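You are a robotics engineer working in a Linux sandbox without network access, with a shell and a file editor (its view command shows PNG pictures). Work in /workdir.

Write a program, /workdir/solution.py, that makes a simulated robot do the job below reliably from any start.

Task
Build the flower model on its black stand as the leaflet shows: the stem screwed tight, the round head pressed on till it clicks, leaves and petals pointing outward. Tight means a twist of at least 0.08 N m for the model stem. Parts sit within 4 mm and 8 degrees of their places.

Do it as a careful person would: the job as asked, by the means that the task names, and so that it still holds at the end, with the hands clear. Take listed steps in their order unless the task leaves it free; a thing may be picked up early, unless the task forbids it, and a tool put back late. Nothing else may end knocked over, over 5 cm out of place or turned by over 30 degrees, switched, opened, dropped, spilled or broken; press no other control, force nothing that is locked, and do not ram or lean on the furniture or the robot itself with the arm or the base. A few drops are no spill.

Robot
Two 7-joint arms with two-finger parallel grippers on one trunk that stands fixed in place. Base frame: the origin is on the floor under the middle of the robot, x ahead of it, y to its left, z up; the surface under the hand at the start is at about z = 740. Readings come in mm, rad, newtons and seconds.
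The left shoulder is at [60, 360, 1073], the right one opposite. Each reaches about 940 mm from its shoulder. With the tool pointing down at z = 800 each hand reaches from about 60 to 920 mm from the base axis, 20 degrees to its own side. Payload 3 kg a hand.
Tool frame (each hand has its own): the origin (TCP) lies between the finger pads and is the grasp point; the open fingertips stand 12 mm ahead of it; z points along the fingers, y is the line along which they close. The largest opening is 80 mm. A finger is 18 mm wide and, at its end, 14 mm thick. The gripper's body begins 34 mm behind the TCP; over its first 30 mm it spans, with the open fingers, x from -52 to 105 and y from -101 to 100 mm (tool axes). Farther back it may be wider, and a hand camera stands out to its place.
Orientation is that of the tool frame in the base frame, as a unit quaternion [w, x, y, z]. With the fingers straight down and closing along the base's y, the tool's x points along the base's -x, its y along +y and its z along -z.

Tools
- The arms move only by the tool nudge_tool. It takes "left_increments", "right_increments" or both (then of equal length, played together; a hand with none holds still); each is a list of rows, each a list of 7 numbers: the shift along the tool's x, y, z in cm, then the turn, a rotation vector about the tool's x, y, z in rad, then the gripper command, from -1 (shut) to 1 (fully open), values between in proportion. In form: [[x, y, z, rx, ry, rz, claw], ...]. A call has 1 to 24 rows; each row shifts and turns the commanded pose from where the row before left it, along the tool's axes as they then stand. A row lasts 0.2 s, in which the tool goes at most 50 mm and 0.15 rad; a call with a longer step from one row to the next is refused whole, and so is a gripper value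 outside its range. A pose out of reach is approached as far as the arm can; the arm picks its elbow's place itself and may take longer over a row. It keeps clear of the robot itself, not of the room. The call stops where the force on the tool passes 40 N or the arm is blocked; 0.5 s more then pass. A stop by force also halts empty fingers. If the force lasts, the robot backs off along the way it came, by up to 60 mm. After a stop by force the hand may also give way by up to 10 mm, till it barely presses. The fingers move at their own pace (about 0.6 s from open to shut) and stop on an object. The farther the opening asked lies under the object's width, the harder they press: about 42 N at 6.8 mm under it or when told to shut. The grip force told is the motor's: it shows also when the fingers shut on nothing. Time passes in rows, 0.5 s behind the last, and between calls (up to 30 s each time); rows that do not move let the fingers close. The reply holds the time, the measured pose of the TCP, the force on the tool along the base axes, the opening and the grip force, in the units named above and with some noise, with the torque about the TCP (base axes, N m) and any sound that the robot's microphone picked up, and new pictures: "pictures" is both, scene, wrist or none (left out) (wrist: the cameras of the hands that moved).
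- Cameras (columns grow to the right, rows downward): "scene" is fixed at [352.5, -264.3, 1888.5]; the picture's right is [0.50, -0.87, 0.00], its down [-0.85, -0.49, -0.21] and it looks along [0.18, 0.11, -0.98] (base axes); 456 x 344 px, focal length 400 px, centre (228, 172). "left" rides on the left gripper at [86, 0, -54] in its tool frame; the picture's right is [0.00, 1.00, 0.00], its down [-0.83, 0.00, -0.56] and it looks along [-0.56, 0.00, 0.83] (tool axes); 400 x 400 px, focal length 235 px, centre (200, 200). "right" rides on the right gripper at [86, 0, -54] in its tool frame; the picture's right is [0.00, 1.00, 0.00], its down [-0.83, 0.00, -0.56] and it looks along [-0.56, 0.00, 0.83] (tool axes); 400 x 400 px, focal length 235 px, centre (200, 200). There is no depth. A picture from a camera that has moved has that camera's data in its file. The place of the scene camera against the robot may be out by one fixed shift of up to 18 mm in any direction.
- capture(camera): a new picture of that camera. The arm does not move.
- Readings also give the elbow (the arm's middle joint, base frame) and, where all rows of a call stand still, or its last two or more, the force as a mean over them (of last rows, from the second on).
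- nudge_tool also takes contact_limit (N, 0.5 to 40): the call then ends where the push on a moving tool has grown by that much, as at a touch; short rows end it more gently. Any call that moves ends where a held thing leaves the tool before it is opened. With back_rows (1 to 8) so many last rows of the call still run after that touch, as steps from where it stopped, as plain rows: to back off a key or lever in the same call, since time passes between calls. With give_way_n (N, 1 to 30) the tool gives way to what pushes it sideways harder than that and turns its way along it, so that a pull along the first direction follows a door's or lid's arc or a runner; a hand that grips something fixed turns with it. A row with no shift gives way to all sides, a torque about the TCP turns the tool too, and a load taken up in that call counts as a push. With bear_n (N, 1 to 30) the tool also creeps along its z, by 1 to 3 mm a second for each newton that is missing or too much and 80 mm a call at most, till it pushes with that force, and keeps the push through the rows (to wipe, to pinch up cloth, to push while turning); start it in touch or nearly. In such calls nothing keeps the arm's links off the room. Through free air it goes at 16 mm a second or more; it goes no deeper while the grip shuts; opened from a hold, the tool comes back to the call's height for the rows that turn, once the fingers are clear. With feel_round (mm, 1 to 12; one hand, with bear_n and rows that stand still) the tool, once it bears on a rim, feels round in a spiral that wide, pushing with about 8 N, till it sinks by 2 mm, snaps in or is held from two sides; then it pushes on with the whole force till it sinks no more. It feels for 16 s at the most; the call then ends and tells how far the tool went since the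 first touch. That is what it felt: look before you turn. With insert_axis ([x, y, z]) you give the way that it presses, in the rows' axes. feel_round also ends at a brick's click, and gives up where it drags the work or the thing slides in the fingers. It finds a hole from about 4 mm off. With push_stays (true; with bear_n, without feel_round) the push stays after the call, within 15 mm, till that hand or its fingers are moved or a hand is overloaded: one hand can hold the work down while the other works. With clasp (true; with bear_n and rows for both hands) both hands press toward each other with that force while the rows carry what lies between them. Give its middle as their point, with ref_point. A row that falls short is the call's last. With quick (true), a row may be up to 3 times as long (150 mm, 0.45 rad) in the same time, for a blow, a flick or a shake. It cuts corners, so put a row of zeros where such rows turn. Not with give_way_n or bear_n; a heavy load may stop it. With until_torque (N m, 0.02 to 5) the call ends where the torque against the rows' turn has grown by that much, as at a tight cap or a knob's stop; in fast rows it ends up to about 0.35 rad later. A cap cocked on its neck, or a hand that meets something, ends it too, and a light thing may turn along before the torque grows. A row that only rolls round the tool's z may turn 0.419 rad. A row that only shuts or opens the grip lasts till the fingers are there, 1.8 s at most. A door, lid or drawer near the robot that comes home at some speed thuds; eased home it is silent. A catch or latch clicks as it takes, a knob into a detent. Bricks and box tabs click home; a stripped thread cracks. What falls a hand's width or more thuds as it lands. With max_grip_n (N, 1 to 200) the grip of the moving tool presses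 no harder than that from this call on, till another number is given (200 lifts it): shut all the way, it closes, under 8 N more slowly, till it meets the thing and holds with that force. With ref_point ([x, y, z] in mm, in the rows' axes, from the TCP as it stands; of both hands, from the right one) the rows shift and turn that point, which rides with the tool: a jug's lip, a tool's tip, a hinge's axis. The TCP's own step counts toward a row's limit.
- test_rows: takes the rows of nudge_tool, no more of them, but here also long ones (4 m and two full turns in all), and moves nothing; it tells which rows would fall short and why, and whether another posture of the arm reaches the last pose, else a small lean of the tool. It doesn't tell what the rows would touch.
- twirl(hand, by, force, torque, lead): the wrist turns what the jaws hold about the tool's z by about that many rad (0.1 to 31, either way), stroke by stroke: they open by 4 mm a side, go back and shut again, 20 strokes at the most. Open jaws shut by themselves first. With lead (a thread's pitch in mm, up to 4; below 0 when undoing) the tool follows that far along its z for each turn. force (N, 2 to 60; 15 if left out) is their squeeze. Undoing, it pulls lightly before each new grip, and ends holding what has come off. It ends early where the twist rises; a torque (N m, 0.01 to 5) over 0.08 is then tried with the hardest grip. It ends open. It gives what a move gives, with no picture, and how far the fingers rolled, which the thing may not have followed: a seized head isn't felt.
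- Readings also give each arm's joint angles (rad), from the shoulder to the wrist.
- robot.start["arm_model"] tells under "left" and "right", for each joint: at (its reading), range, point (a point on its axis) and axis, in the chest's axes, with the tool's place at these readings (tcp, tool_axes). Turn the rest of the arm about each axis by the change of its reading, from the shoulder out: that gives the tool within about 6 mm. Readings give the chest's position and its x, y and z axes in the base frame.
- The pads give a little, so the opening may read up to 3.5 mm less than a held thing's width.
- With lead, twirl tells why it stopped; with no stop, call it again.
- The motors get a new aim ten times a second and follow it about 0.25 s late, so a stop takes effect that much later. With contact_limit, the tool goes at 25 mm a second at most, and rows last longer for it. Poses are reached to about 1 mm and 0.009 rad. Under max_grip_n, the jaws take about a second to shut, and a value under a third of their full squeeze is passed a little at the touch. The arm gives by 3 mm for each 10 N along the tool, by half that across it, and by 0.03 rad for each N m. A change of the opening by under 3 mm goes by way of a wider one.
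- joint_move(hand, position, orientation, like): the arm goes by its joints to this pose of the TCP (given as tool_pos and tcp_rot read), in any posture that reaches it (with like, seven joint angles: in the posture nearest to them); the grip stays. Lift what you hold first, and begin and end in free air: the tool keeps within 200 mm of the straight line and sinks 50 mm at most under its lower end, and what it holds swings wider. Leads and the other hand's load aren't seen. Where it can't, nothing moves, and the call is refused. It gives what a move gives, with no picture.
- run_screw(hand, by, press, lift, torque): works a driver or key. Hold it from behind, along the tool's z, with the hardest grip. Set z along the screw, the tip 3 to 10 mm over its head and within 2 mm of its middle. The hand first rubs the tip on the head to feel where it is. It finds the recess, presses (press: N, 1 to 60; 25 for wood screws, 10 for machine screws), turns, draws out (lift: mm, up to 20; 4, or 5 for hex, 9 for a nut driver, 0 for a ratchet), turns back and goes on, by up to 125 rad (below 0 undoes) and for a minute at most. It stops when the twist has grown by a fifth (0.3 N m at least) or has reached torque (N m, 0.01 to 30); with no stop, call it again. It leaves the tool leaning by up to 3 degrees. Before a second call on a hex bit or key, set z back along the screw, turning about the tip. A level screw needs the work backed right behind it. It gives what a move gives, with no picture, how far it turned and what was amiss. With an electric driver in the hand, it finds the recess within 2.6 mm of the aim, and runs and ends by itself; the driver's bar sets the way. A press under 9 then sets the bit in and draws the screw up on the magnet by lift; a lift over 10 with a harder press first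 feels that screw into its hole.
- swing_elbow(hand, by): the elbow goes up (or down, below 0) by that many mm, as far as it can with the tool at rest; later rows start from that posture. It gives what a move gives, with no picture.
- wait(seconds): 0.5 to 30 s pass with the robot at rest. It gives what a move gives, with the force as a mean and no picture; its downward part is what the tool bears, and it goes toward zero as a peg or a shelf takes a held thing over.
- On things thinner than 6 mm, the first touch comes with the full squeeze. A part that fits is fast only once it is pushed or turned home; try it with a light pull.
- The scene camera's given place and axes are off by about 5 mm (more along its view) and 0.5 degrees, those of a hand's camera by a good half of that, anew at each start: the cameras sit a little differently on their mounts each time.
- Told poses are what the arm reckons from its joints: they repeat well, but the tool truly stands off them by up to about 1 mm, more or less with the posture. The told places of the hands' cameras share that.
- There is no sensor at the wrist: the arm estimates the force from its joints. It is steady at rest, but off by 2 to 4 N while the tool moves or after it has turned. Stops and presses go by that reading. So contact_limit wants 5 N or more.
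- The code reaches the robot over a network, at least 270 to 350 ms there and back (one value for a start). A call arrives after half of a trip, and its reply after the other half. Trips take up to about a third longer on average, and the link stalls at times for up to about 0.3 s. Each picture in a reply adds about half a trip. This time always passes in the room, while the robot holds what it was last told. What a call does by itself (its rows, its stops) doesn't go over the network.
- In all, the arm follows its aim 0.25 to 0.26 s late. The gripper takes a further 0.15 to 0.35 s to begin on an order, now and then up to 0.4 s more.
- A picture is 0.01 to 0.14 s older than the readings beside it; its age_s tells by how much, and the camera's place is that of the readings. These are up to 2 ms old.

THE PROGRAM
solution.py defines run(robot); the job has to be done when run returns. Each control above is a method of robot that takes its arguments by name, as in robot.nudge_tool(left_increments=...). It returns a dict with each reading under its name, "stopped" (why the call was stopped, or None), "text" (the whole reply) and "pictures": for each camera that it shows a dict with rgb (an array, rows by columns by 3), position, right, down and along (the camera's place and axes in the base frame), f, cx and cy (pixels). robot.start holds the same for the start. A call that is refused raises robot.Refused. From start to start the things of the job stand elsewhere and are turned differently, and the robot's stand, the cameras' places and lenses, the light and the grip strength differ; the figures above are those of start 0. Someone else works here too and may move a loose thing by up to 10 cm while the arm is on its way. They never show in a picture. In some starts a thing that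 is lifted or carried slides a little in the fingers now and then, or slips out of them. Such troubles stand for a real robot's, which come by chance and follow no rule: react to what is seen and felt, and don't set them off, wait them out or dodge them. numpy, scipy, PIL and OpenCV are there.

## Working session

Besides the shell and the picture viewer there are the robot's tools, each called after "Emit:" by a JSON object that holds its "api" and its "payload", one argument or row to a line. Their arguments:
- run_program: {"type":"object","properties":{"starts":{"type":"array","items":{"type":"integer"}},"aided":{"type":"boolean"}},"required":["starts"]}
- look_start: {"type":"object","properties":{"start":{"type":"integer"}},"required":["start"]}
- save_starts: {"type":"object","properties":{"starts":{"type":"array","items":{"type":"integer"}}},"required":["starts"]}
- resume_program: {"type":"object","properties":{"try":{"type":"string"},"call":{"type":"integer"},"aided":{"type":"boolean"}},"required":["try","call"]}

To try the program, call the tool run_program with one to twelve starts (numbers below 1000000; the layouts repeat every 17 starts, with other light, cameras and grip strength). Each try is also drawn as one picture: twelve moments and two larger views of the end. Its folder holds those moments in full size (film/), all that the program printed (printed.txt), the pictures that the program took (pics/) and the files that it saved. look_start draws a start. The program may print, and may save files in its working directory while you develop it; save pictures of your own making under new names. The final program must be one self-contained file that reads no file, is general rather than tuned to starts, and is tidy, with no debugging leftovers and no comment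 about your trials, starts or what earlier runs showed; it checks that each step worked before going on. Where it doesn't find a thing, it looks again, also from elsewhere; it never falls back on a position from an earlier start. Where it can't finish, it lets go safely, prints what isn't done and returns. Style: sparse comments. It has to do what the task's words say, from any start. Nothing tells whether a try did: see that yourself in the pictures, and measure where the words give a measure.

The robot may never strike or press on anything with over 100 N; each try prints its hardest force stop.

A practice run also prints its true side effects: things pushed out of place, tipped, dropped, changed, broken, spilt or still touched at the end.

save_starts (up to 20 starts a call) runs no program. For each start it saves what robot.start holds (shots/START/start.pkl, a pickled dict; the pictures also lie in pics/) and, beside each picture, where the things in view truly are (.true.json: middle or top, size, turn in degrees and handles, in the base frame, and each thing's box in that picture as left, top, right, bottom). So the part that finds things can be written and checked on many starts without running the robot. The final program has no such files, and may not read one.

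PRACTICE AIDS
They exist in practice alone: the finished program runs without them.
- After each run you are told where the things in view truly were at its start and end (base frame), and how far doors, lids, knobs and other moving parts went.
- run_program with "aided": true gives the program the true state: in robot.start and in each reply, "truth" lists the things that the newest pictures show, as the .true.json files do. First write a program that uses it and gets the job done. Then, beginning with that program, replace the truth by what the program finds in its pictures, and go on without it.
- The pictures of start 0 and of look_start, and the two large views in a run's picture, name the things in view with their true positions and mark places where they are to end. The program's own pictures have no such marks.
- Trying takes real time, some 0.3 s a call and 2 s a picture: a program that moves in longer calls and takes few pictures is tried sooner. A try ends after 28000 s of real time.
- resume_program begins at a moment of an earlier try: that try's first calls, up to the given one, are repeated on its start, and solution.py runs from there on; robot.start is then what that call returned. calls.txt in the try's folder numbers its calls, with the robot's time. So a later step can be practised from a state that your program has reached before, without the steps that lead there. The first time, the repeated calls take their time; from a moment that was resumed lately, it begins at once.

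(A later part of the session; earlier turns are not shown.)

```bash
cd /workdir && cat src/d_find.py
```

```text
# ---------------------------------------------------------------- finding things

HUES = {(GREEN,): ("leaf", "sepal", "stem", "pod"), (PINK,): ("petal",), (LIME,): ("head",),
        (YELLOW,): ("stamen",), (PURPLE, LIME): ("stigma",)}
FLAT = spread([8, 8, 0.2], [0.05, 0.05, 8])
BENCH = np.array([(200, -780), (1100, 620)])


def find_slabs(views, kinds, others=()):
    """Finds the stand or the boards on a map of the table that is pieced together from the views."""
    cell, dark = 4, "stand" in kinds
    xs, ys = [np.arange(low, high, cell) for low, high in BENCH.T]
    X = grid(xs, ys, [TABLE + 19]).reshape(len(xs), len(ys), 3)
    total, number = 0, 1e-3
    for view in views:
        rgb = view.rgb()
        vote = np.clip((82 - rgb.max(2)) / 20, -1, 1) if dark else 2 * likeness(WOOD, rgb) - 1
        shown = ~view.cover(view.hands() + list(others), 6) & ~view.mask(GREEN, LIME, PINK, YELLOW)
        uv = view.project(X)
        weight = sample(np.float32(shown), uv) * view.inside(uv)
        total, number = total + weight * sample(vote, uv), number + weight
    chart, found = np.float32(total / number), []
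    half = np.mean([SHAPES[kind].V.max(0)[:2] for kind in kinds], 0)
    n = int(norm(half) / cell) + 7
    P = grid(np.arange(-n, n + 1), np.arange(-n, n + 1), [0]).reshape(2 * n + 1, -1, 3) * cell
    for _ in kinds:
        peaks = []
        for yaw in np.arange(0, 360, 4) * DEG:
            local = carry(rz(-yaw), P)[..., :2]
            out = (abs(local) - half).max(2)
            label = (abs(local - [0, -46]) < [50, 8]).all(2)
            zones = (out < 0, 1), (abs(out - 12) < 9, -1), (label, -0.2 * dark)
            score = cv2.matchTemplate(chart, np.float32(sum(w * zone / zone.sum() for zone, w in zones)), cv2.TM_CCORR)
            i, j = np.unravel_index(score.argmax(), score.shape)
            peaks.append((score[i, j], pose((xs[i + n], ys[j + n], TABLE)) @ rz(yaw)))
        score, T = max(peaks, key=FIRST)
        if score > 0.7:
            turned = max([peak for peak in peaks if not within(peak[1], T, np.inf, 135)], key=FIRST)[1]
            tries = [Body(kind, P) for kind in kinds for P in (T, turned)[:1 + dark]]
            for body in tries:
                fit({body: FLAT}, views, others, (14, 9, 5, 3, 2), wobble=1.5)
            found.append(max(tries, key=lambda b: b.match))
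            chart[(abs(carry(inv(found[-1].T), X)[..., :2]) < half + 8).all(2)] = -1
    return found


def find_leaflet(views):
    """The leaflet is known by the five small flowers printed on it."""
    charts = []
    for view in views:
        pink = np.uint8(view.mask(PINK) & ~view.cover(view.hands(), 8))
        large = cv2.dilate(cv2.erode(pink, disc(10)), disc(30))
        charts.append(np.sqrt(cv2.GaussianBlur(np.float32(pink > large), (0, 0), 11)))
    best = np.array([880.0, -100, 0])
    for step, n in (((10, 10, 0.07), (20, 36, 4)), ((2, 2, 0.01), (6, 6, 8))):
        tries = best + grid(*[np.arange(-k, k + 1) * s for s, k in zip(step, n)])
        flat = np.exp(1j * tries[:, 2:]) * (PRINTED_FLOWERS[:, :2] @ [1, 1j]) + tries[:, :2] @ [[1], [1j]]
        X = np.stack([flat.real, flat.imag, 0 * flat.real + PRINTED_FLOWERS[:, 2] + TABLE], -1)
        pink = sum(sample(chart, uv) * view.inside(uv) for view, chart in zip(views, charts) for uv in [view.project(X)])
        score = np.sqrt(pink).mean(1)
        best = tries[score.argmax()]
    if score.max() < 0.4:
        return []
    leaflet = Body("leaflet", pose((*best[:2], TABLE)) @ rz(best[2]))
    fit({leaflet: FLAT}, views, reaches=(9, 6, 4, 3), wobble=1.5)
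    return [leaflet]


def find_wall(views):
    """The wall runs a little beyond the table's left edge, where the picture turns darker."""
    ys = np.arange(440.0, BENCH[1, 1])
    X = grid(np.arange(380, 900, 5), ys, [TABLE]).reshape(-1, len(ys), 3)
    total, number = 0, 20
    for view in views:
        uv = view.project(X)
        light = np.log(sample(view.rgb(), uv).max(2) + 4)
        shown = view.inside(uv) & (sample(np.float32(view.cover(view.hands(), 6)), uv) == 0)
        shown = shown[:, :-6] & shown[:, 6:]
        total = total + (np.clip(light[:, :-6] - light[:, 6:], 0, 0.2) * shown).sum(0)
        number = number + shown.sum(0)
    drop = total / number
    return ys[3 + np.argmax(drop > 0.85 * drop.max())] + 22


def hues_of(kind):
    return next(hues for hues, kinds in HUES.items() if kind in kinds)


@lru_cache(None)
def painted(kind, gap):
    """Points on the coloured surface of a part."""
    X, colours = SHAPES[kind].cloud(gap)
    return X[np.isin(colours, hues_of(kind))]


def grounded(mesh, T):
    return shift(z=-carry(T, mesh.V)[:, 2].min()) @ T


@lru_cache(None)
def rests(kind):
    """The ways a part can stand or lie on a level surface at height 0."""
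    mesh = SHAPES[kind]
    weight, hull, downs = mesh.cloud(2)[0].mean(0), ConvexHull(mesh.V), [-UP]
    for plane in sorted(hull.equations, key=lambda e: -(e[:3] @ weight + e[3])):
        down = plane[:3]
        foot = weight - down * (down @ weight + plane[3])
        if kind not in BLADED:
            down = np.array([np.hypot(*down[:2]), 0, down[2]])
        if (hull.equations @ np.r_[foot, 1]).max() < 0.6 and max(down @ d for d in downs) < np.cos(22 * DEG):
            downs.append(down)
    turns = [align(down + [1e-6, 0, 0], -UP) @ pose(-mesh.middle) for down in downs]
    return [grounded(mesh, T) for T in turns]


def leanings(kind):
    """Poses of a part that lies with one side up on something."""
    turns = [ry(22 * DEG) @ rz(side * DEG) @ rest for rest in rests(kind) for side in range(0, 360, 60)]
    return rests(kind) + [grounded(SHAPES[kind], T) for T in turns]


def guesses(view, chart, box, kinds, poses, floor):
    """Of the poses, turned and shifted, those whose silhouettes best cover a blob; chart is 1 on it and -1 off it."""
    spot = view.ground(box[:2] + box[2:] / 2, floor + 15)
    scale = carry(inv(view.camera()), spot)[2] / view.f / (2.2 if kinds[0] not in ROUND else 1.5)
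    corner, size = box[:2] - 45 / scale, np.int32(box[2:] * scale) + 90
    piece = cv2.warpAffine(chart, np.c_[np.eye(2), -corner] * scale, size.tolist(), borderValue=-0.15)
    found = []
    for kind in kinds:
        X = painted(kind, 2)
        for rest in poses(kind):
            upright, turned = abs(rest[2, 2]) > 0.99 and kind not in BLADED, []
            for yaw in np.arange(0, 72 if upright else 360, 12) * DEG:
                T = pose((*spot[:2], floor)) @ rz(yaw) @ rest
                middle = view.ground(box[:2] + box[2:] / 2, carry(T, X.mean(0))[2])
                T = pose(middle - carry(T, X.mean(0))) @ T
                uv = view.project(carry(T, X))
                cells = np.int32((uv - uv.min(0)) * scale + 1.5)
                if (cells.max(0) + 2 <= size).all():
                    shape = np.zeros(cells.max(0)[::-1] + 2, np.float32)
                    shape[cells[:, 1], cells[:, 0]] = 1
                    _, score, _, at = cv2.minMaxLoc(cv2.matchTemplate(piece, shape, cv2.TM_CCORR))
                    moved = view.ground(view.project(middle) + corner + np.add(at, 1) / scale - uv.min(0), middle[2])
                    if score > 0.15 * shape.sum():
                        turned.append((score, yaw, Body(kind, pose(moved - middle) @ T)))
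            turned.sort(key=FIRST, reverse=True)
            found += turned[:1] + [t for t in turned if abs(wrap(t[1] - turned[0][1])) > 1.5][:1]
    found.sort(key=FIRST, reverse=True)
    return [body for score, _, body in found[:30] if score > 0.5 * found[0][0]]


def coloured(body, view, others=()):
    """The shares of a body's points that have its colour in a view, and that the view should show."""
    Xc = carry(inv(view.camera()) @ body.at(view.tools), painted(body.kind, 3))
    uv = view.pixels(Xc)
    shown = view.inside(uv) & (Xc[:, 2] > 20)
    for other in others:
        if other is not body and shown.any():
            shown &= Drawn(other, view).nearest(uv)[0] > Xc[:, 2] - 2
    u, v = np.int32(uv[shown].T + 0.5)
    return np.array([view.mask(*hues_of(body.kind))[v, u].sum() / len(uv), shown.mean()])


def dial(head, views):
    """Turns the head about its axis till its slots and holes lie on the dark spots."""
    slots = [carry(T, [(0, y, 0) for y in (-5, 0, 5)]) for T in PETAL_SLOTS]
    spots = np.vstack(slots + [T[:3, 3] for T in STAMEN_HOLES])
    turns = [head.T @ rz(a) for a in np.arange(-36, 36, 2) * DEG]
    light = 0
    for view in views:
        rgb = sample(view.rgb(), view.project(np.array([carry(T, spots) for T in turns])))
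        light = light + np.where(rgb[..., 1] > 1.3 * rgb[..., 2], rgb[..., 1], np.median(rgb[..., 1])).sum(1)
    head.T = turns[np.argmin(light)]


def point(stamen, views):
    """Swings a lying stamen about its yellow end till its stalk lies on the pale line."""
    end, spots = pose(carry(stamen.T, 58 * UP)), grid([0], [0, -5, 5], range(-6, 44, 4)).reshape(3, -1, 3)
    turns = [end @ rz(a) @ inv(end) @ stamen.T for a in np.arange(0, 360, 3) * DEG]
    ridge = 0
    for view in views:
        blue = np.log(sample(view.rgb(), view.project(np.array([carry(T, spots) for T in turns])))[..., 2] + 4)
        ridge = ridge + np.clip(blue[:, 0] - blue[:, 1:].max(1), 0, 0.15).sum(1)
    stamen.T = turns[np.argmax(ridge)]


def sink(body, first, views):
    """Slides a body along a view's ray to where all views see most of its colour; tells how much each sees."""
    ray = body.middle() - first.camera()[:3, 3]
    tries = [Body(body.kind, pose(ray / ray[2] * dz) @ body.T) for dz in (0, 5, -5, 10, -10, 16, -16, 22, -22, 30)]
    fill = np.array([[coloured(b, view) for view in views] for b in tries])
    best = np.argmax(fill[..., 0].sum(1) - 0.015 * np.arange(len(tries)))
    body.T = tries[best].T
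    return fill[best]


def settle(body, first, views, others):
    """Refines a guess from one view against all the views that show it."""
    about = pose(body.mesh.middle) @ pose(R=body.T[:3, :3].T)
    if body.kind == "stamen" and tilt_of(body.T) > 1:
        point(body, views)
    fit({body: spread([8, 8, 0.7], 3 if body.kind == "stamen" else 12, about)}, [first], others, (6, 4, 3), 0)
    if body.match < 0.3:
        return
    views = [v for v, (share, _) in zip(views, sink(body, first, views)) if v is first or share > 0.3]
    fit({body: spread([6, 6, 3], 10, about)}, views, others, (6, 4, 3))
    if body.kind == "head":
        dial(body, views)
    fit({body: spread(2, 5, about)}, views, others, (3, 2))


def find_blobs(views, hues, hidden):
    """Patches of a colour, the best seen first: view, mask of all, mask of the one, its box and its place."""
    blobs = []
    for view in views:
        mask = np.uint8(view.mask(*hues) & ~hidden[view])
        rim = cv2.dilate(np.uint8(hidden[view]), disc(2), borderValue=1) > 0
        n, labels, stats, middles = cv2.connectedComponentsWithStats(mask)
        for i in range(1, n):
            spot = view.ground(middles[i], TABLE + 20)
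            depth = carry(inv(view.camera()), spot)[2]
            if stats[i, 4] * (depth / view.f) ** 2 > 90 and (np.clip(spot[:2], *BENCH) == spot[:2]).all():
                blob = labels == i
                if cv2.erode(np.uint8(blob), disc(3)).any():
                    blobs.append((depth + 5 * (blob & rim).sum(), view, mask, blob, stats[i, :4], spot))
    return [blob[1:] for blob in sorted(blobs, key=FIRST)]


def find_parts(views, known, wanted, poses, least):
    """Explains the blobs that the known bodies leave by parts of the wanted kinds that match at least so well."""
    hidden = {view: view.cover(view.hands() + [b for b in known if b.kind not in SLABS], 4) for view in views}
    slabs, found = [b for b in known if b.kind in SLABS], []
    for hues, kinds in HUES.items():
        kinds = [kind for kind in kinds if kind in wanted]
        for view, mask, blob, box, spot in find_blobs(views, hues, hidden) if kinds else []:
            near = [v for v in views if v is view or v.inside(v.project(spot))]
            under = [b.mesh.V[4, 2] for b in slabs if (abs(carry(inv(b.T), spot)) < b.mesh.V.max(0))[:2].all()]
            while (blob & ~hidden[view]).sum() > 0.12 * blob.sum():
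                around = [b for b in known + found if norm(b.middle() - spot) < 260]
                chart = np.float32(np.where(hidden[view] | (mask > blob), -0.15, np.where(blob, 1, -1)))
                tries = guesses(view, chart, box, kinds, poses, TABLE + max(under, default=0))
                tries.sort(key=lambda b: sink(b, view, near).sum(0) @ [-1, 0.4] * len(painted(b.kind, 3)))
                for body in tries[:7]:
                    settle(body, view, near, around)
                    if body.match > 0.9 and body.kind in BLADED and len(body.tally) > 1:
                        break
                best = max(tries, key=Body.merit, default=None)
                if (not best or best.match < least or not (view.cover([best], 1) & blob & ~hidden[view]).any()
                        or sum(coloured(best, v, around + v.hands()) for v in near) @ [1, -0.5] < 0):
                    break
                found.append(best)
                for other in views:
                    hidden[other] |= other.cover([best])
    return found
```

```bash
cd /workdir && cat dev/slips.py; export OMP_NUM_THREADS=1 OPENBLAS_NUM_THREADS=1; for r in 009 010 012 013 014; do python dev/slips.py $r; done 2>&1 | cut -c1-220; cat dev/sim.py; cat dev/sub.py
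```

```text
exec(open('/workdir/dev/lib.py').read())
import glob
tot=0
for run in sorted(sum([glob.glob('/workdir/runs/%s*'%a) for a in sys.argv[1:]],[])):
    if not os.path.exists(run+'/states.pkl'): continue
    tot+=1
    L=pickle.load(open(run+'/log.pkl','rb')); S=pickle.load(open(run+'/states.pkl','rb'))
    for i,(n,k,r) in enumerate(L):
        if not isinstance(r,str) and 'left the tool' in (r.get('stopped') or ''):
            h='left' if 'left hand' in r['stopped'] else 'right'
            pl=[s for s in S if s[0]<=i and s[1].startswith('PLAN')][-1]; kind=pl[1].split()[1]
            j=max([j for j in range(i) if L[j][1].get('max_grip_n',99)<=10] or [i])
            tr=[s for s in S if s[0]>=i][0]; rs=[s for s in S if s[0]>i and s[1].startswith('resurvey')][:1]
            old=[np.array(b[1])[:3,3] for b in tr[2]['loose'] if b[0]==kind]
            new=[Body(b[0],np.array(b[1])) for s in rs for b in s[2]['loose'] if b[0]==kind and all(norm(np.array(b[1])[:3,3]-o)>10 for o in old)]
            print(run[-11:],i,n[:5],kind,'from',np.round(L[j][2][h+'_tool_pos']),'at',np.round(r[h+'_tool_pos']),'dt %.1f'%(r['time']-L[j][2]['time']),[desc(b) for b in new],'stand',np.round(np.array(tr[2]['built'][0][1])[:2,3]))
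print(tot)
009_start36 243 joint head from [ 763. -597.  839.] at [ 763. -597.  839.] dt 0.0 ['head(763,-616,768 y-3 t1 m0.00/0)'] stand [781. -18.]
5
010_start51 46 nudge petal from [774.  19. 767.] at [774.  19. 767.] dt 0.0 ['petal(395,-215,743 y60 t37 m0.00/0)'] stand [610. -90.]
010_start56 388 joint petal from [424.  -7. 769.] at [ 518. -126. 1063.] dt 9.6 ['petal(492,-123,742 y171 t38 m0.00/0)'] stand [ 638. -133.]
7
012_start72 51 joint leaf from [477. -71. 770.] at [556. -68. 880.] dt 8.3 ['leaf(451,-66,741 y167 t28 m0.00/0)'] stand [695. -11.]
012_start72 222 joint head from [ 683. -568.  788.] at [713. -57. 954.] dt 6.9 ['head(725,-471,786 y63 t0 m0.00/0)'] stand [695. -12.]
012_start74 391 joint head from [ 826. -469.  805.] at [ 783. -167.  964.] dt 7.2 ['head(874,-307,767 y33 t1 m0.00/0)'] stand [ 783. -168.]
012_start80 358 nudge petal from [470. 166. 770.] at [470. 166. 819.] dt 5.2 ['petal(449,182,742 y144 t37 m0.00/0)'] stand [591. -52.]
012_start84 531 nudge leaf from [ 496. -140.  774.] at [ 496. -140.  780.] dt 2.1 ['leaf(548,-174,764 y-58 t161 m0.00/0)'] stand [521. -21.]
12
013_start91 51 joint leaf from [466. 179. 770.] at [466. 153. 906.] dt 7.9 ['leaf(447,208,743 y-35 t50 m0.00/0)'] stand [ 784. -168.]
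013_start91 461 nudge petal from [505.  -2. 772.] at [506.  -2. 821.] dt 6.4 ['petal(487,-23,742 y-133 t37 m0.00/0)'] stand [ 783. -168.]
013_start91 507 joint petal from [853. 348. 766.] at [832. 348. 966.] dt 8.7 ['petal(828,350,743 y-80 t37 m0.00/0)'] stand [ 784. -168.]
013_start92 441 joint petal from [ 413. -185.  770.] at [ 519.   87. 1108.] dt 13.8 ['petal(400,291,763 y114 t149 m0.00/0)'] stand [583. -71.]
013_start92 491 joint petal from [423. 241. 772.] at [ 422.  240. 1092.] dt 8.4 ['petal(339,197,763 y81 t149 m0.00/0)'] stand [583. -71.]
013_start93 407 joint petal from [409. 179. 768.] at [572. -48. 984.] dt 11.4 ['petal(489,2,762 y-89 t149 m0.00/0)'] stand [593. -32.]
10
14_start106 52 joint leaf from [478. -72. 770.] at [584. -63. 984.] dt 10.5 ['leaf(467,-87,742 y-165 t27 m0.00/0)'] stand [695. -11.]
14_start106 389 nudge petal from [583. 246. 785.] at [583. 246. 835.] dt 6.7 ['petal(606,244,757 y-1 t33 m0.00/0)'] stand [695. -12.]
10
# kinematic dry run: routes are computed, nothing is seen
import sys
exec(open('/workdir/dev/lib.py').read())
class Sim(Builder):
    nsw=0; rt=0
    def put(s,h,q): s.joints[h]=q; s.tools[h]=s.aims[h]=s.arms[h].forward(q)[0]
    def swing(s,h,q,splits=2): s.nsw+=1; s.put(h,q)
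    def line(s,h,T,**k):
        f=s.arms[h].follow([T],Room([],s.wall),s.joints[h])
        if f: s.put(h,f[0][0])
        else: s.out.append('unreach')
        s.aims[h]=T; s.widths[h]=s.held[h].grip.width if h in s.held else s.openings[h]; s.reply['stopped']=None; return True
    def route(s,h,g):
        t=time.time(); w=Builder.route(s,h,g); s.rt+=time.time()-t; return w
    def view(s,h): return None
    def check_grip(s,h,g): s.widths[h]=g.width
    def locate(s,stop,v): return stop.T
    def find_in_hand(s,p,v): p.match=1
    def measure(s,h): pass
    def push_home(s,h,f): return True
    def tighten(s,h): return True
    def gauge(s,*a): return True
    def seated(s,*a): return True
    def resurvey(s): pass
    def inspect(s): pass
    def call(s,*a,**k): return True
def fit(free,*a,**k):
    for b in free: b.match=1
def note(d,*a):
    if a[0]=='TROUBLE': d.out.append('!%s [%s]'%(a[1],d.last))
    if a[0]=='PLAN':
        d.last='%s %s %s'%(a[1],','.join('%s%.1f/%d'%(h[0],c,l) for h,c,l in a[2]),a[3])
        if len(a[2])!=2 or a[3]: d.out.append(d.last.split()[0]+(' LAY' if a[3] else ' DRAG' if len(a[2])==1 else ' PASS'))
_print=print; print=lambda *a,**k:None; TRIES=5
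def sim(d,name):
    d.out=[]; d.last=''; t=time.time(); d.reply=dict(d.reply); d.build()
    _print(name,'OK' if not d.open_steps() else 'FAIL','%.0fs routes %.0fs swings %d'%(time.time()-t,d.rt,d.nsw),' | '.join(d.out)[:400],flush=True)
if __name__=='__main__':
    for r in sys.argv[1:]: sim(offline(r,cls=Sim),r)
def sub(f,a,b,n=1):
    import glob
    f=glob.glob('/workdir/src/'+f+'*')[0]
    s=open(f).read(); assert a in s,(f,a); open(f,'w').write(s.replace(a,b) if n==0 else s.replace(a,b,n))
def between(f,a,b,new):
    import glob
    f=glob.glob('/workdir/src/'+f+'*')[0]
    s=open(f).read(); i=s.index(a); j=s.index(b,i); open(f,'w').write(s[:i]+new+s[j:])
```

```bash
cd /workdir && cat src/a_geom.py | head -120 && grep -n "FIRST\|COST" src/*.py | wc -l
```

```text
"""Builds the flower model. Units: mm, rad, N; poses are 4 x 4 matrices in the base frame."""
from collections import Counter, namedtuple
from contextlib import suppress
from functools import lru_cache
from itertools import product
from operator import itemgetter

import cv2
import numpy as np
from numpy.linalg import inv
from scipy.linalg import block_diag
from scipy.spatial import ConvexHull, cKDTree
from scipy.spatial.distance import cdist
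from scipy.spatial.transform import Rotation

TABLE = 740.0
HANDS = ("left", "right")
OTHER = {"left": "right", "right": "left"}
UP = np.array([0.0, 0.0, 1.0])
DEG = np.pi / 180
FIRST = itemgetter(0)


# ---------------------------------------------------------------- geometry

def norm(v):
    return np.sqrt(np.einsum("...i,...i", v, v))


def unit(v):
    v = np.asarray(v, float)
    return v / np.maximum(norm(v), 1e-9)[..., None]


def wrap(angle, period=2 * np.pi):
    return (angle + period / 2) % period - period / 2


def spin(w):
    return cv2.Rodrigues(np.array(w, float))[0]


def rotvec(R):
    return Rotation.from_matrix(R[:3, :3]).as_rotvec()


def pose(p=(0, 0, 0), R=None):
    T = np.eye(4)
    T[:3, 3] = p
    if R is not None:
        T[:3, :3] = R[:3, :3]
    return T


def shift(x=0.0, y=0.0, z=0.0):
    return pose((x, y, z))


def rx(angle):
    return pose(R=spin([angle, 0, 0]))


def ry(angle):
    return pose(R=spin([0, angle, 0]))


def rz(angle):
    return pose(R=spin([0, 0, angle]))


def carry(T, X):
    return (T[:3, :3] @ np.reshape(X, (-1, 3)).T + T[:3, 3:]).T.reshape(np.shape(X))


def twist(d):
    return pose(d[:3], spin(d[3:]))


def untwist(T):
    return np.r_[T[:3, 3], rotvec(T)]


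def apart(A, B):
    return norm(A[:3, 3] - B[:3, 3]), norm(rotvec(A.T[:3, :3] @ B[:3, :3]))


def within(A, B, mm, degrees):
    length, angle = apart(A, B)
    return length < mm and angle < degrees * DEG


def blend(A, B, t):
    return A @ twist(untwist(inv(A) @ B) * t)


def yaw_of(T):
    return np.arctan2(T[1, 0], T[0, 0])


def tilt_of(T):
    return np.arccos(np.clip(T[2, 2], -1, 1))


def align(a, b):
    """The least turn that takes direction a to b."""
    axis = np.cross(a, b)
    return pose(R=spin(unit(axis) * np.arctan2(norm(axis), np.dot(a, b))))


def grid(*axes):
    return np.stack(np.meshgrid(*axes, indexing="ij"), -1).reshape(-1, len(axes))


class Mesh:
    """Triangles in pieces of (vertices, faces, colour), with the edges between them."""

    def __init__(self, *pieces):
        self.pieces = pieces
        first = np.cumsum([0] + [len(p[0]) for p in pieces])
        self.V = np.vstack([p[0] for p in pieces])
18
```

```bash
cd /workdir && cat src/c_vision.py
```

```text
# ---------------------------------------------------------------- fitting shapes to pictures

SWELL = 0.3  # pixels by which blur may make a whole contour look too wide or too narrow
ROUGH = 0.2  # mm by which a shape may be off the real thing


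class Body:
    """A shape at a pose; while a hand holds it, the pose is in that hand's tool frame."""

    def __init__(self, kind, T, mesh=None, hand=None):
        self.kind, self.T, self.hand = kind, T, hand
        self.mesh = mesh or SHAPES[kind]
        self.match = 0.0
        self.seen = 0
        self.tally = {}
        self.base = self.seat = self.grip = None

    def at(self, tools):
        return tools[self.hand] @ self.T if self.hand else self.T

    def middle(self):
        return carry(self.T, self.mesh.middle)

    def merit(self):
        return self.seen * self.match ** 3


def likeness(colour, rgb):
    """How much white-balanced pixels look like a colour: about 1 on it and 0 off it."""
    log = np.log(rgb + 4)
    a, b = log[..., 0] - log[..., 1], log[..., 2] - log[..., 1]
    if colour in (BLACK, HOLE):
        return -log[..., 1] / 0.6
    if colour == WHITE:
        return log[..., 1] / 0.6
    if colour == GREEN:
        m = np.minimum(-a / 0.4, (b - 2 * a + 0.1) / 0.5 + 8 * np.maximum(3.95 - log[..., 1], 0))
    elif colour == LIME:
        m = np.minimum(np.minimum(-b / 0.7, (0.12 - a) / 0.28), (2 * a - b + 0.25) / 0.5)
    elif colour == PINK:
        m = np.minimum((a + b) / 0.32, a / 0.2)
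    elif colour == PURPLE:
        m = np.minimum(a / 0.45, (b + 0.05) / 0.35)
    elif colour == YELLOW:
        m = np.minimum((-b - 0.35) / 0.6, (a + 0.1) / 0.3)
    elif colour == WOOD:
        m = np.minimum(np.minimum(a / 0.2, -b / 0.28), (b + 1.1) / 0.4)
    else:
        m = np.minimum(1.2 - np.hypot(a, b) / 0.35, (log[..., 1] - 3.6) / 0.7)
    return np.clip(m, 0, 1)


class Lens:
    """What is learnt of one camera: its colour gains and how it truly sits on its mount."""

    def __init__(self):
        self.gain = np.ones(3, np.float32)
        self.T = np.eye(4)

    def balance(self, views):
        """Sets the gains so that the table comes out mid grey."""
        log = np.log(np.vstack([v.raw[10:260:4, ::4].reshape(-1, 3) for v in views]) + 1.0)
        table = (norm(log[:, ::2] - log[:, 1:2]) < 0.4) & (log[:, 1] > np.percentile(log[:, 1], 35))
        self.gain = np.float32(130 / np.exp(np.median(log[table], 0)))


class View:
    """A picture from a hand's camera, with both hands as they stood."""

    def __init__(self, picture, lens, tools, widths, hand, held=()):
        self.raw, self.lens, self.tools, self.widths = picture["rgb"], lens, dict(tools), dict(widths)
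        self.hand, self.held = hand, list(held)
        self.f, self.centre = picture["f"], np.array([picture["cx"], picture["cy"]]) - 0.5
        self.size = np.array(self.raw.shape[1::-1])
        self.T = np.eye(4)
        self.masks = {}

    def camera(self):
        return self.tools[self.hand] @ CAMERA @ self.lens.T @ self.T

    def rgb(self):
        return cv2.GaussianBlur(self.raw.astype(np.float32), (0, 0), 0.55) * self.lens.gain

    def pixels(self, Xc):
        return Xc[..., :2] / np.maximum(Xc[..., 2:], 1) * self.f + self.centre

    def project(self, X):
        return self.pixels(carry(inv(self.camera()), X))

    def inside(self, uv, margin=0):
        return ((uv >= margin) & (uv <= self.size - 1 - margin)).all(-1)

    def hands(self):
        return self.held + [Body("hand", T, mesh, h) for h in HANDS for mesh, T in hand_shapes(self.widths[h])]

    def ground(self, uv, z):
        """Where a pixel's ray meets a height."""
        T = self.camera()
        ray = T[:3, :3] @ np.r_[(uv - self.centre) / self.f, 1]
        return T[:3, 3] + ray * (z - T[2, 3]) / min(ray[2], -1e-3)

    def cover(self, bodies, grow=3):
        mask = np.zeros(self.raw.shape[:2], np.uint8)
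        for body in bodies:
            for corners in np.int32(Drawn(body, self).tri * 4):
                cv2.fillConvexPoly(mask, corners, 1, shift=2)
        return (cv2.dilate if grow > 0 else cv2.erode)(mask, disc(abs(grow))) > 0

    def mask(self, *colours):
        if colours not in self.masks:
            rgb = self.rgb()
            like = np.max([likeness(colour, rgb) for colour in colours], 0)
            sure = (like > 0.5) & (np.ptp(cv2.blur(rgb, (3, 3)), axis=2) > 9)
            self.masks[colours] = cv2.dilate(np.uint8(sure), disc(1)) > 0
        return self.masks[colours]


def disc(radius):
    return cv2.getStructuringElement(cv2.MORPH_ELLIPSE, (2 * radius + 1,) * 2)


def sample(image, uv):
    flat = uv.reshape(-1, 2).astype(np.float32)
    rows = np.vstack([flat, np.zeros((-len(flat) % 1024 + 1024, 2), np.float32)]).reshape(-1, 1024, 2)
    out = cv2.remap(image, rows, None, cv2.INTER_LINEAR, borderMode=cv2.BORDER_REPLICATE)
    return out.reshape((-1,) + image.shape[2:])[:len(flat)].reshape(uv.shape[:-1] + image.shape[2:])


class Drawn:
    """A body as one view sees it."""

    def __init__(self, body, view):
        self.mesh = mesh = body.mesh
        self.T = inv(view.camera()) @ body.at(view.tools)
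        self.X = carry(self.T, mesh.V)
        self.uv = view.pixels(self.X)
        tri, z = self.uv[mesh.F], self.X[mesh.F, 2]
        a, b = tri[:, 1] - tri[:, 0], tri[:, 2] - tri[:, 0]
        self.front = (a[:, 0] * b[:, 1] - a[:, 1] * b[:, 0] < -1e-6) & (z.min(1) > 8)
        self.faces = np.flatnonzero(self.front)
        self.tri, self.z = tri[self.front], z[self.front]
        self.low, self.high = self.tri.min(1), self.tri.max(1)

    def nearest(self, uv):
        """Depth and face of the surface at each pixel (inf and -1 off the body)."""
        depth, face = np.full(len(uv), np.inf), np.full(len(uv), -1)
        if not len(self.faces):
            return depth, face
        near = np.flatnonzero(((uv >= self.low.min(0)) & (uv <= self.high.max(0))).all(1))
        u, v = uv[near, :1], uv[near, 1:]
        i, j = np.nonzero((u >= self.low[:, 0]) & (u <= self.high[:, 0])
                          & (v >= self.low[:, 1]) & (v <= self.high[:, 1]))
        i = near[i]
        d = self.tri[j] - uv[i, None]
        w = d[:, [2, 0, 1], 0] * d[:, [1, 2, 0], 1] - d[:, [1, 2, 0], 0] * d[:, [2, 0, 1], 1]
        hit = (w >= 0).all(1)
        i, j, w = i[hit], j[hit], w[hit]
        z = w.sum(1) / (w / self.z[j]).sum(1)
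        order = np.argsort(-z)
        depth[i[order]], face[i[order]] = z[order], self.faces[j[order]]
        return depth, face

    def outline(self, view, others, gap):
        """Visible points of the contour: edge, share along it, pixel, outward normal, colour."""
        mesh = self.mesh
        edges = np.flatnonzero(self.front[mesh.sides[:, 0]] & ~np.append(self.front, False)[mesh.sides[:, 1]])
        along = self.uv[mesh.E[edges, 1]] - self.uv[mesh.E[edges, 0]]
        length = np.minimum(norm(along), 400)
        ends = np.cumsum(length)
        at = np.arange(gap / 2, length.sum(), gap)
        k = np.searchsorted(ends, at)
        edge, t = edges[k], (1 - (ends[k] - at) / length[k])[:, None]
        X = self.X[mesh.E[edge, 0]] * (1 - t) + self.X[mesh.E[edge, 1]] * t
        uv, normal = view.pixels(X), unit(along[k, ::-1] * [-1, 1])
        own = mesh.sides[edge, 0]
        colour, n = mesh.colour[own], len(uv)
        depth, face = self.nearest(np.vstack([uv - 0.3 * normal, uv + 2 * normal]))
        flat = mesh.sides[edge, 1] < 0
        ok = view.inside(uv, 4) & (colour != GREY) & (face[:n] >= 0) & (mesh.piece[face[:n]] == mesh.piece[own])
        ok &= (face[n:] < 0) | (mesh.colour[face[n:]] != colour) & (flat | (depth[n:] > X[:, 2]))
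        probes = np.vstack([uv - 2 * normal, uv + 2.5 * normal])
        for other in others:
            depth, face = other.nearest(probes)
            ok &= (depth[:n] > X[:, 2] - 0.5) & (depth[n:] > X[:, 2] - 3)
            ok &= (face[n:] < 0) | (other.mesh.colour[face[n:]] != colour) | flat
        return edge[ok], t[ok], uv[ok], normal[ok], colour[ok]


def find_edges(rgb, uv, normal, colour, reach):
    """Along each normal, the offset at which the colour ends, and how plainly it does."""
    half = int(2 * reach) + 10
    s = np.arange(-half, half + 1) * 0.5
    line = uv[:, None] + s[:, None] * normal[:, None]
    aside = (normal[:, ::-1] * [-0.7, 0.7])[:, None]
    strip = (sample(rgb, line + aside) + sample(rgb, line - aside)) / 2
    like = np.zeros(strip.shape[:2], np.float32)
    for c in np.unique(colour):
        like[colour == c] = likeness(c, strip[colour == c])
    kernel = np.float32([[1, 2, 3, 3, 2, 0, -2, -3, -3, -2, -1]]) / 11
    step = cv2.filter2D(like, -1, kernel)
    contrast = np.minimum(norm(cv2.filter2D(np.log(strip + 4), -1, kernel)) / 0.35, 0.6)
    step += contrast * (colour == CREAM)[:, None]
    score = np.tanh(1.2 * step) * (1 - 0.5 * (s / reach) ** 2)
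    k = np.argmax(np.where(abs(s) <= reach, score, -1), 1)
    row = np.arange(len(k))
    plain = np.clip(step[row, k] / 0.35 - 0.4, 0, 1)
    change = unit(strip[row, k + 4] - strip[row, k - 4])
    near = k[:, None] + np.arange(-6, 7)
    slope = np.einsum("nkc,nc->nk", strip[row[:, None], near + 1] - strip[row[:, None], near - 1], change)
    peak = 3 + np.argmax(slope[:, 3:-3], 1)
    weight = np.maximum(slope - 0.45 * slope[row, peak, None], 1e-6) * (abs(np.arange(13) - peak[:, None]) <= 3)
    return (weight * s[near]).sum(1) / weight.sum(1), plain


def spread(move, turn, frame=np.eye(4)):
    """The six likely errors of a pose known to within move (mm) and turn (degrees) in a frame of its body."""
    A = np.kron(np.eye(2), frame[:3, :3])
    A[:3, 3:] = np.cross(frame[:3, 3], frame[:3, :3].T).T
    return A * np.r_[np.broadcast_to(move, 3), np.broadcast_to(turn, 3) * DEG]


def fit(free, views, others=(), reaches=(8, 5, 3, 2), wobble=0.5, lenses=(), joined=()):
    """Moves bodies till their contours lie on the edges in the views.

    free maps each body to the spread of its pose; the joined ones may also shift as a whole. Each view's
    pose may give by about wobble, and the mounts of the given lenses are adjusted too.
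    """
    for view in views:
        view.T = np.eye(4)
    errors = dict(free)
    errors.update({view: spread(w, w / 4) for view, w in zip(views, np.broadcast_to(wobble, len(views))) if w})
    errors.update({lens: spread(3, 0.5) for lens in lenses})
    slot = {thing: slice(6 * i, 6 * i + 6) for i, thing in enumerate(errors)}
    prior = {thing: thing.T if thing in free else np.eye(4) for thing in errors}
    own = block_diag(*errors.values())
    shared = np.vstack([spread([2, 2, 1], [0.3, 0.3, 2], inv(thing.T) @ joined[0].T) if thing in joined else np.zeros((6, 6))
                        for thing in errors])
    stiffness = np.linalg.inv(own @ own.T + shared @ shared.T)
    images = [view.rgb() for view in views]
    fixed = [[Drawn(b, view) for b in list(others) + view.hands() if b not in free] for view in views]
    for reach in reaches:
        found = []
        for view, rgb, around in zip(views, images, fixed):
            drawn = {body: Drawn(body, view) for body in free}
            for body, d in drawn.items():
                rest = around + [o for o in drawn.values() if o is not d]
                edge, t, uv, normal, colour = d.outline(view, rest, 2.0 if reach < 5 else 3.0)
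                if len(edge):
                    offset, plain = find_edges(rgb, uv, normal, colour, reach)
                    X = body.mesh.V[body.mesh.E[edge, 0]] * (1 - t) + body.mesh.V[body.mesh.E[edge, 1]] * t
                    found.append((body, view, X, uv + offset[:, None] * normal, normal, plain))
        for scale in (0.5, 0.35, 0.25):
            H = stiffness.copy()
            g = -stiffness @ np.concatenate([untwist(inv(prior[thing]) @ thing.T) for thing in errors])
            tally = {body: {} for body in free}
            for body, view, X, target, normal, plain in found:
                T = inv(view.camera()) @ body.at(view.tools)
                Xc = carry(T, X)
                miss = ((target - view.pixels(Xc)) * normal).sum(1)
                pull = np.c_[normal, -(normal * Xc[:, :2]).sum(1) / Xc[:, 2]] * view.f / Xc[:, 2:]
                J = np.zeros((len(X), len(g)))
                J[:, slot[body]] = np.c_[pull @ T[:3, :3], np.cross(X, pull @ T[:3, :3])]
                for thing in (view, view.lens):
                    if thing in slot:
                        J[:, slot[thing]] = -np.c_[pull, np.cross(Xc, pull)]
                near = view.f / Xc[:, 2]
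                noise = (0.3 + 0.15 * reach) ** 2 + 5 * ROUGH ** 2 * near ** 3
                weight = plain / (1 + (miss / (scale * reach + ROUGH * near)) ** 2) ** 1.5 / noise
                swell = weight / np.sqrt(weight.sum() + 1 / (SWELL + ROUGH * near.mean()) ** 2)
                H += J.T @ (J * weight[:, None]) - np.outer(swell @ J, swell @ J)
                g += J.T @ (weight * miss) - (swell @ J) * (swell @ miss)
                tally[body][view] = np.sum((abs(miss) < np.maximum(1, 0.7 * near)) & (plain > 0.3)), len(X)
            step = np.linalg.solve(H, g)
            for thing in errors:
                thing.T = thing.T @ twist(step[slot[thing]])
    for body in free:
        good, body.seen = np.sum([(0, 0)] + list(tally[body].values()), 0)
        body.match = good / max(body.seen, 12)
        body.tally = tally[body]
```

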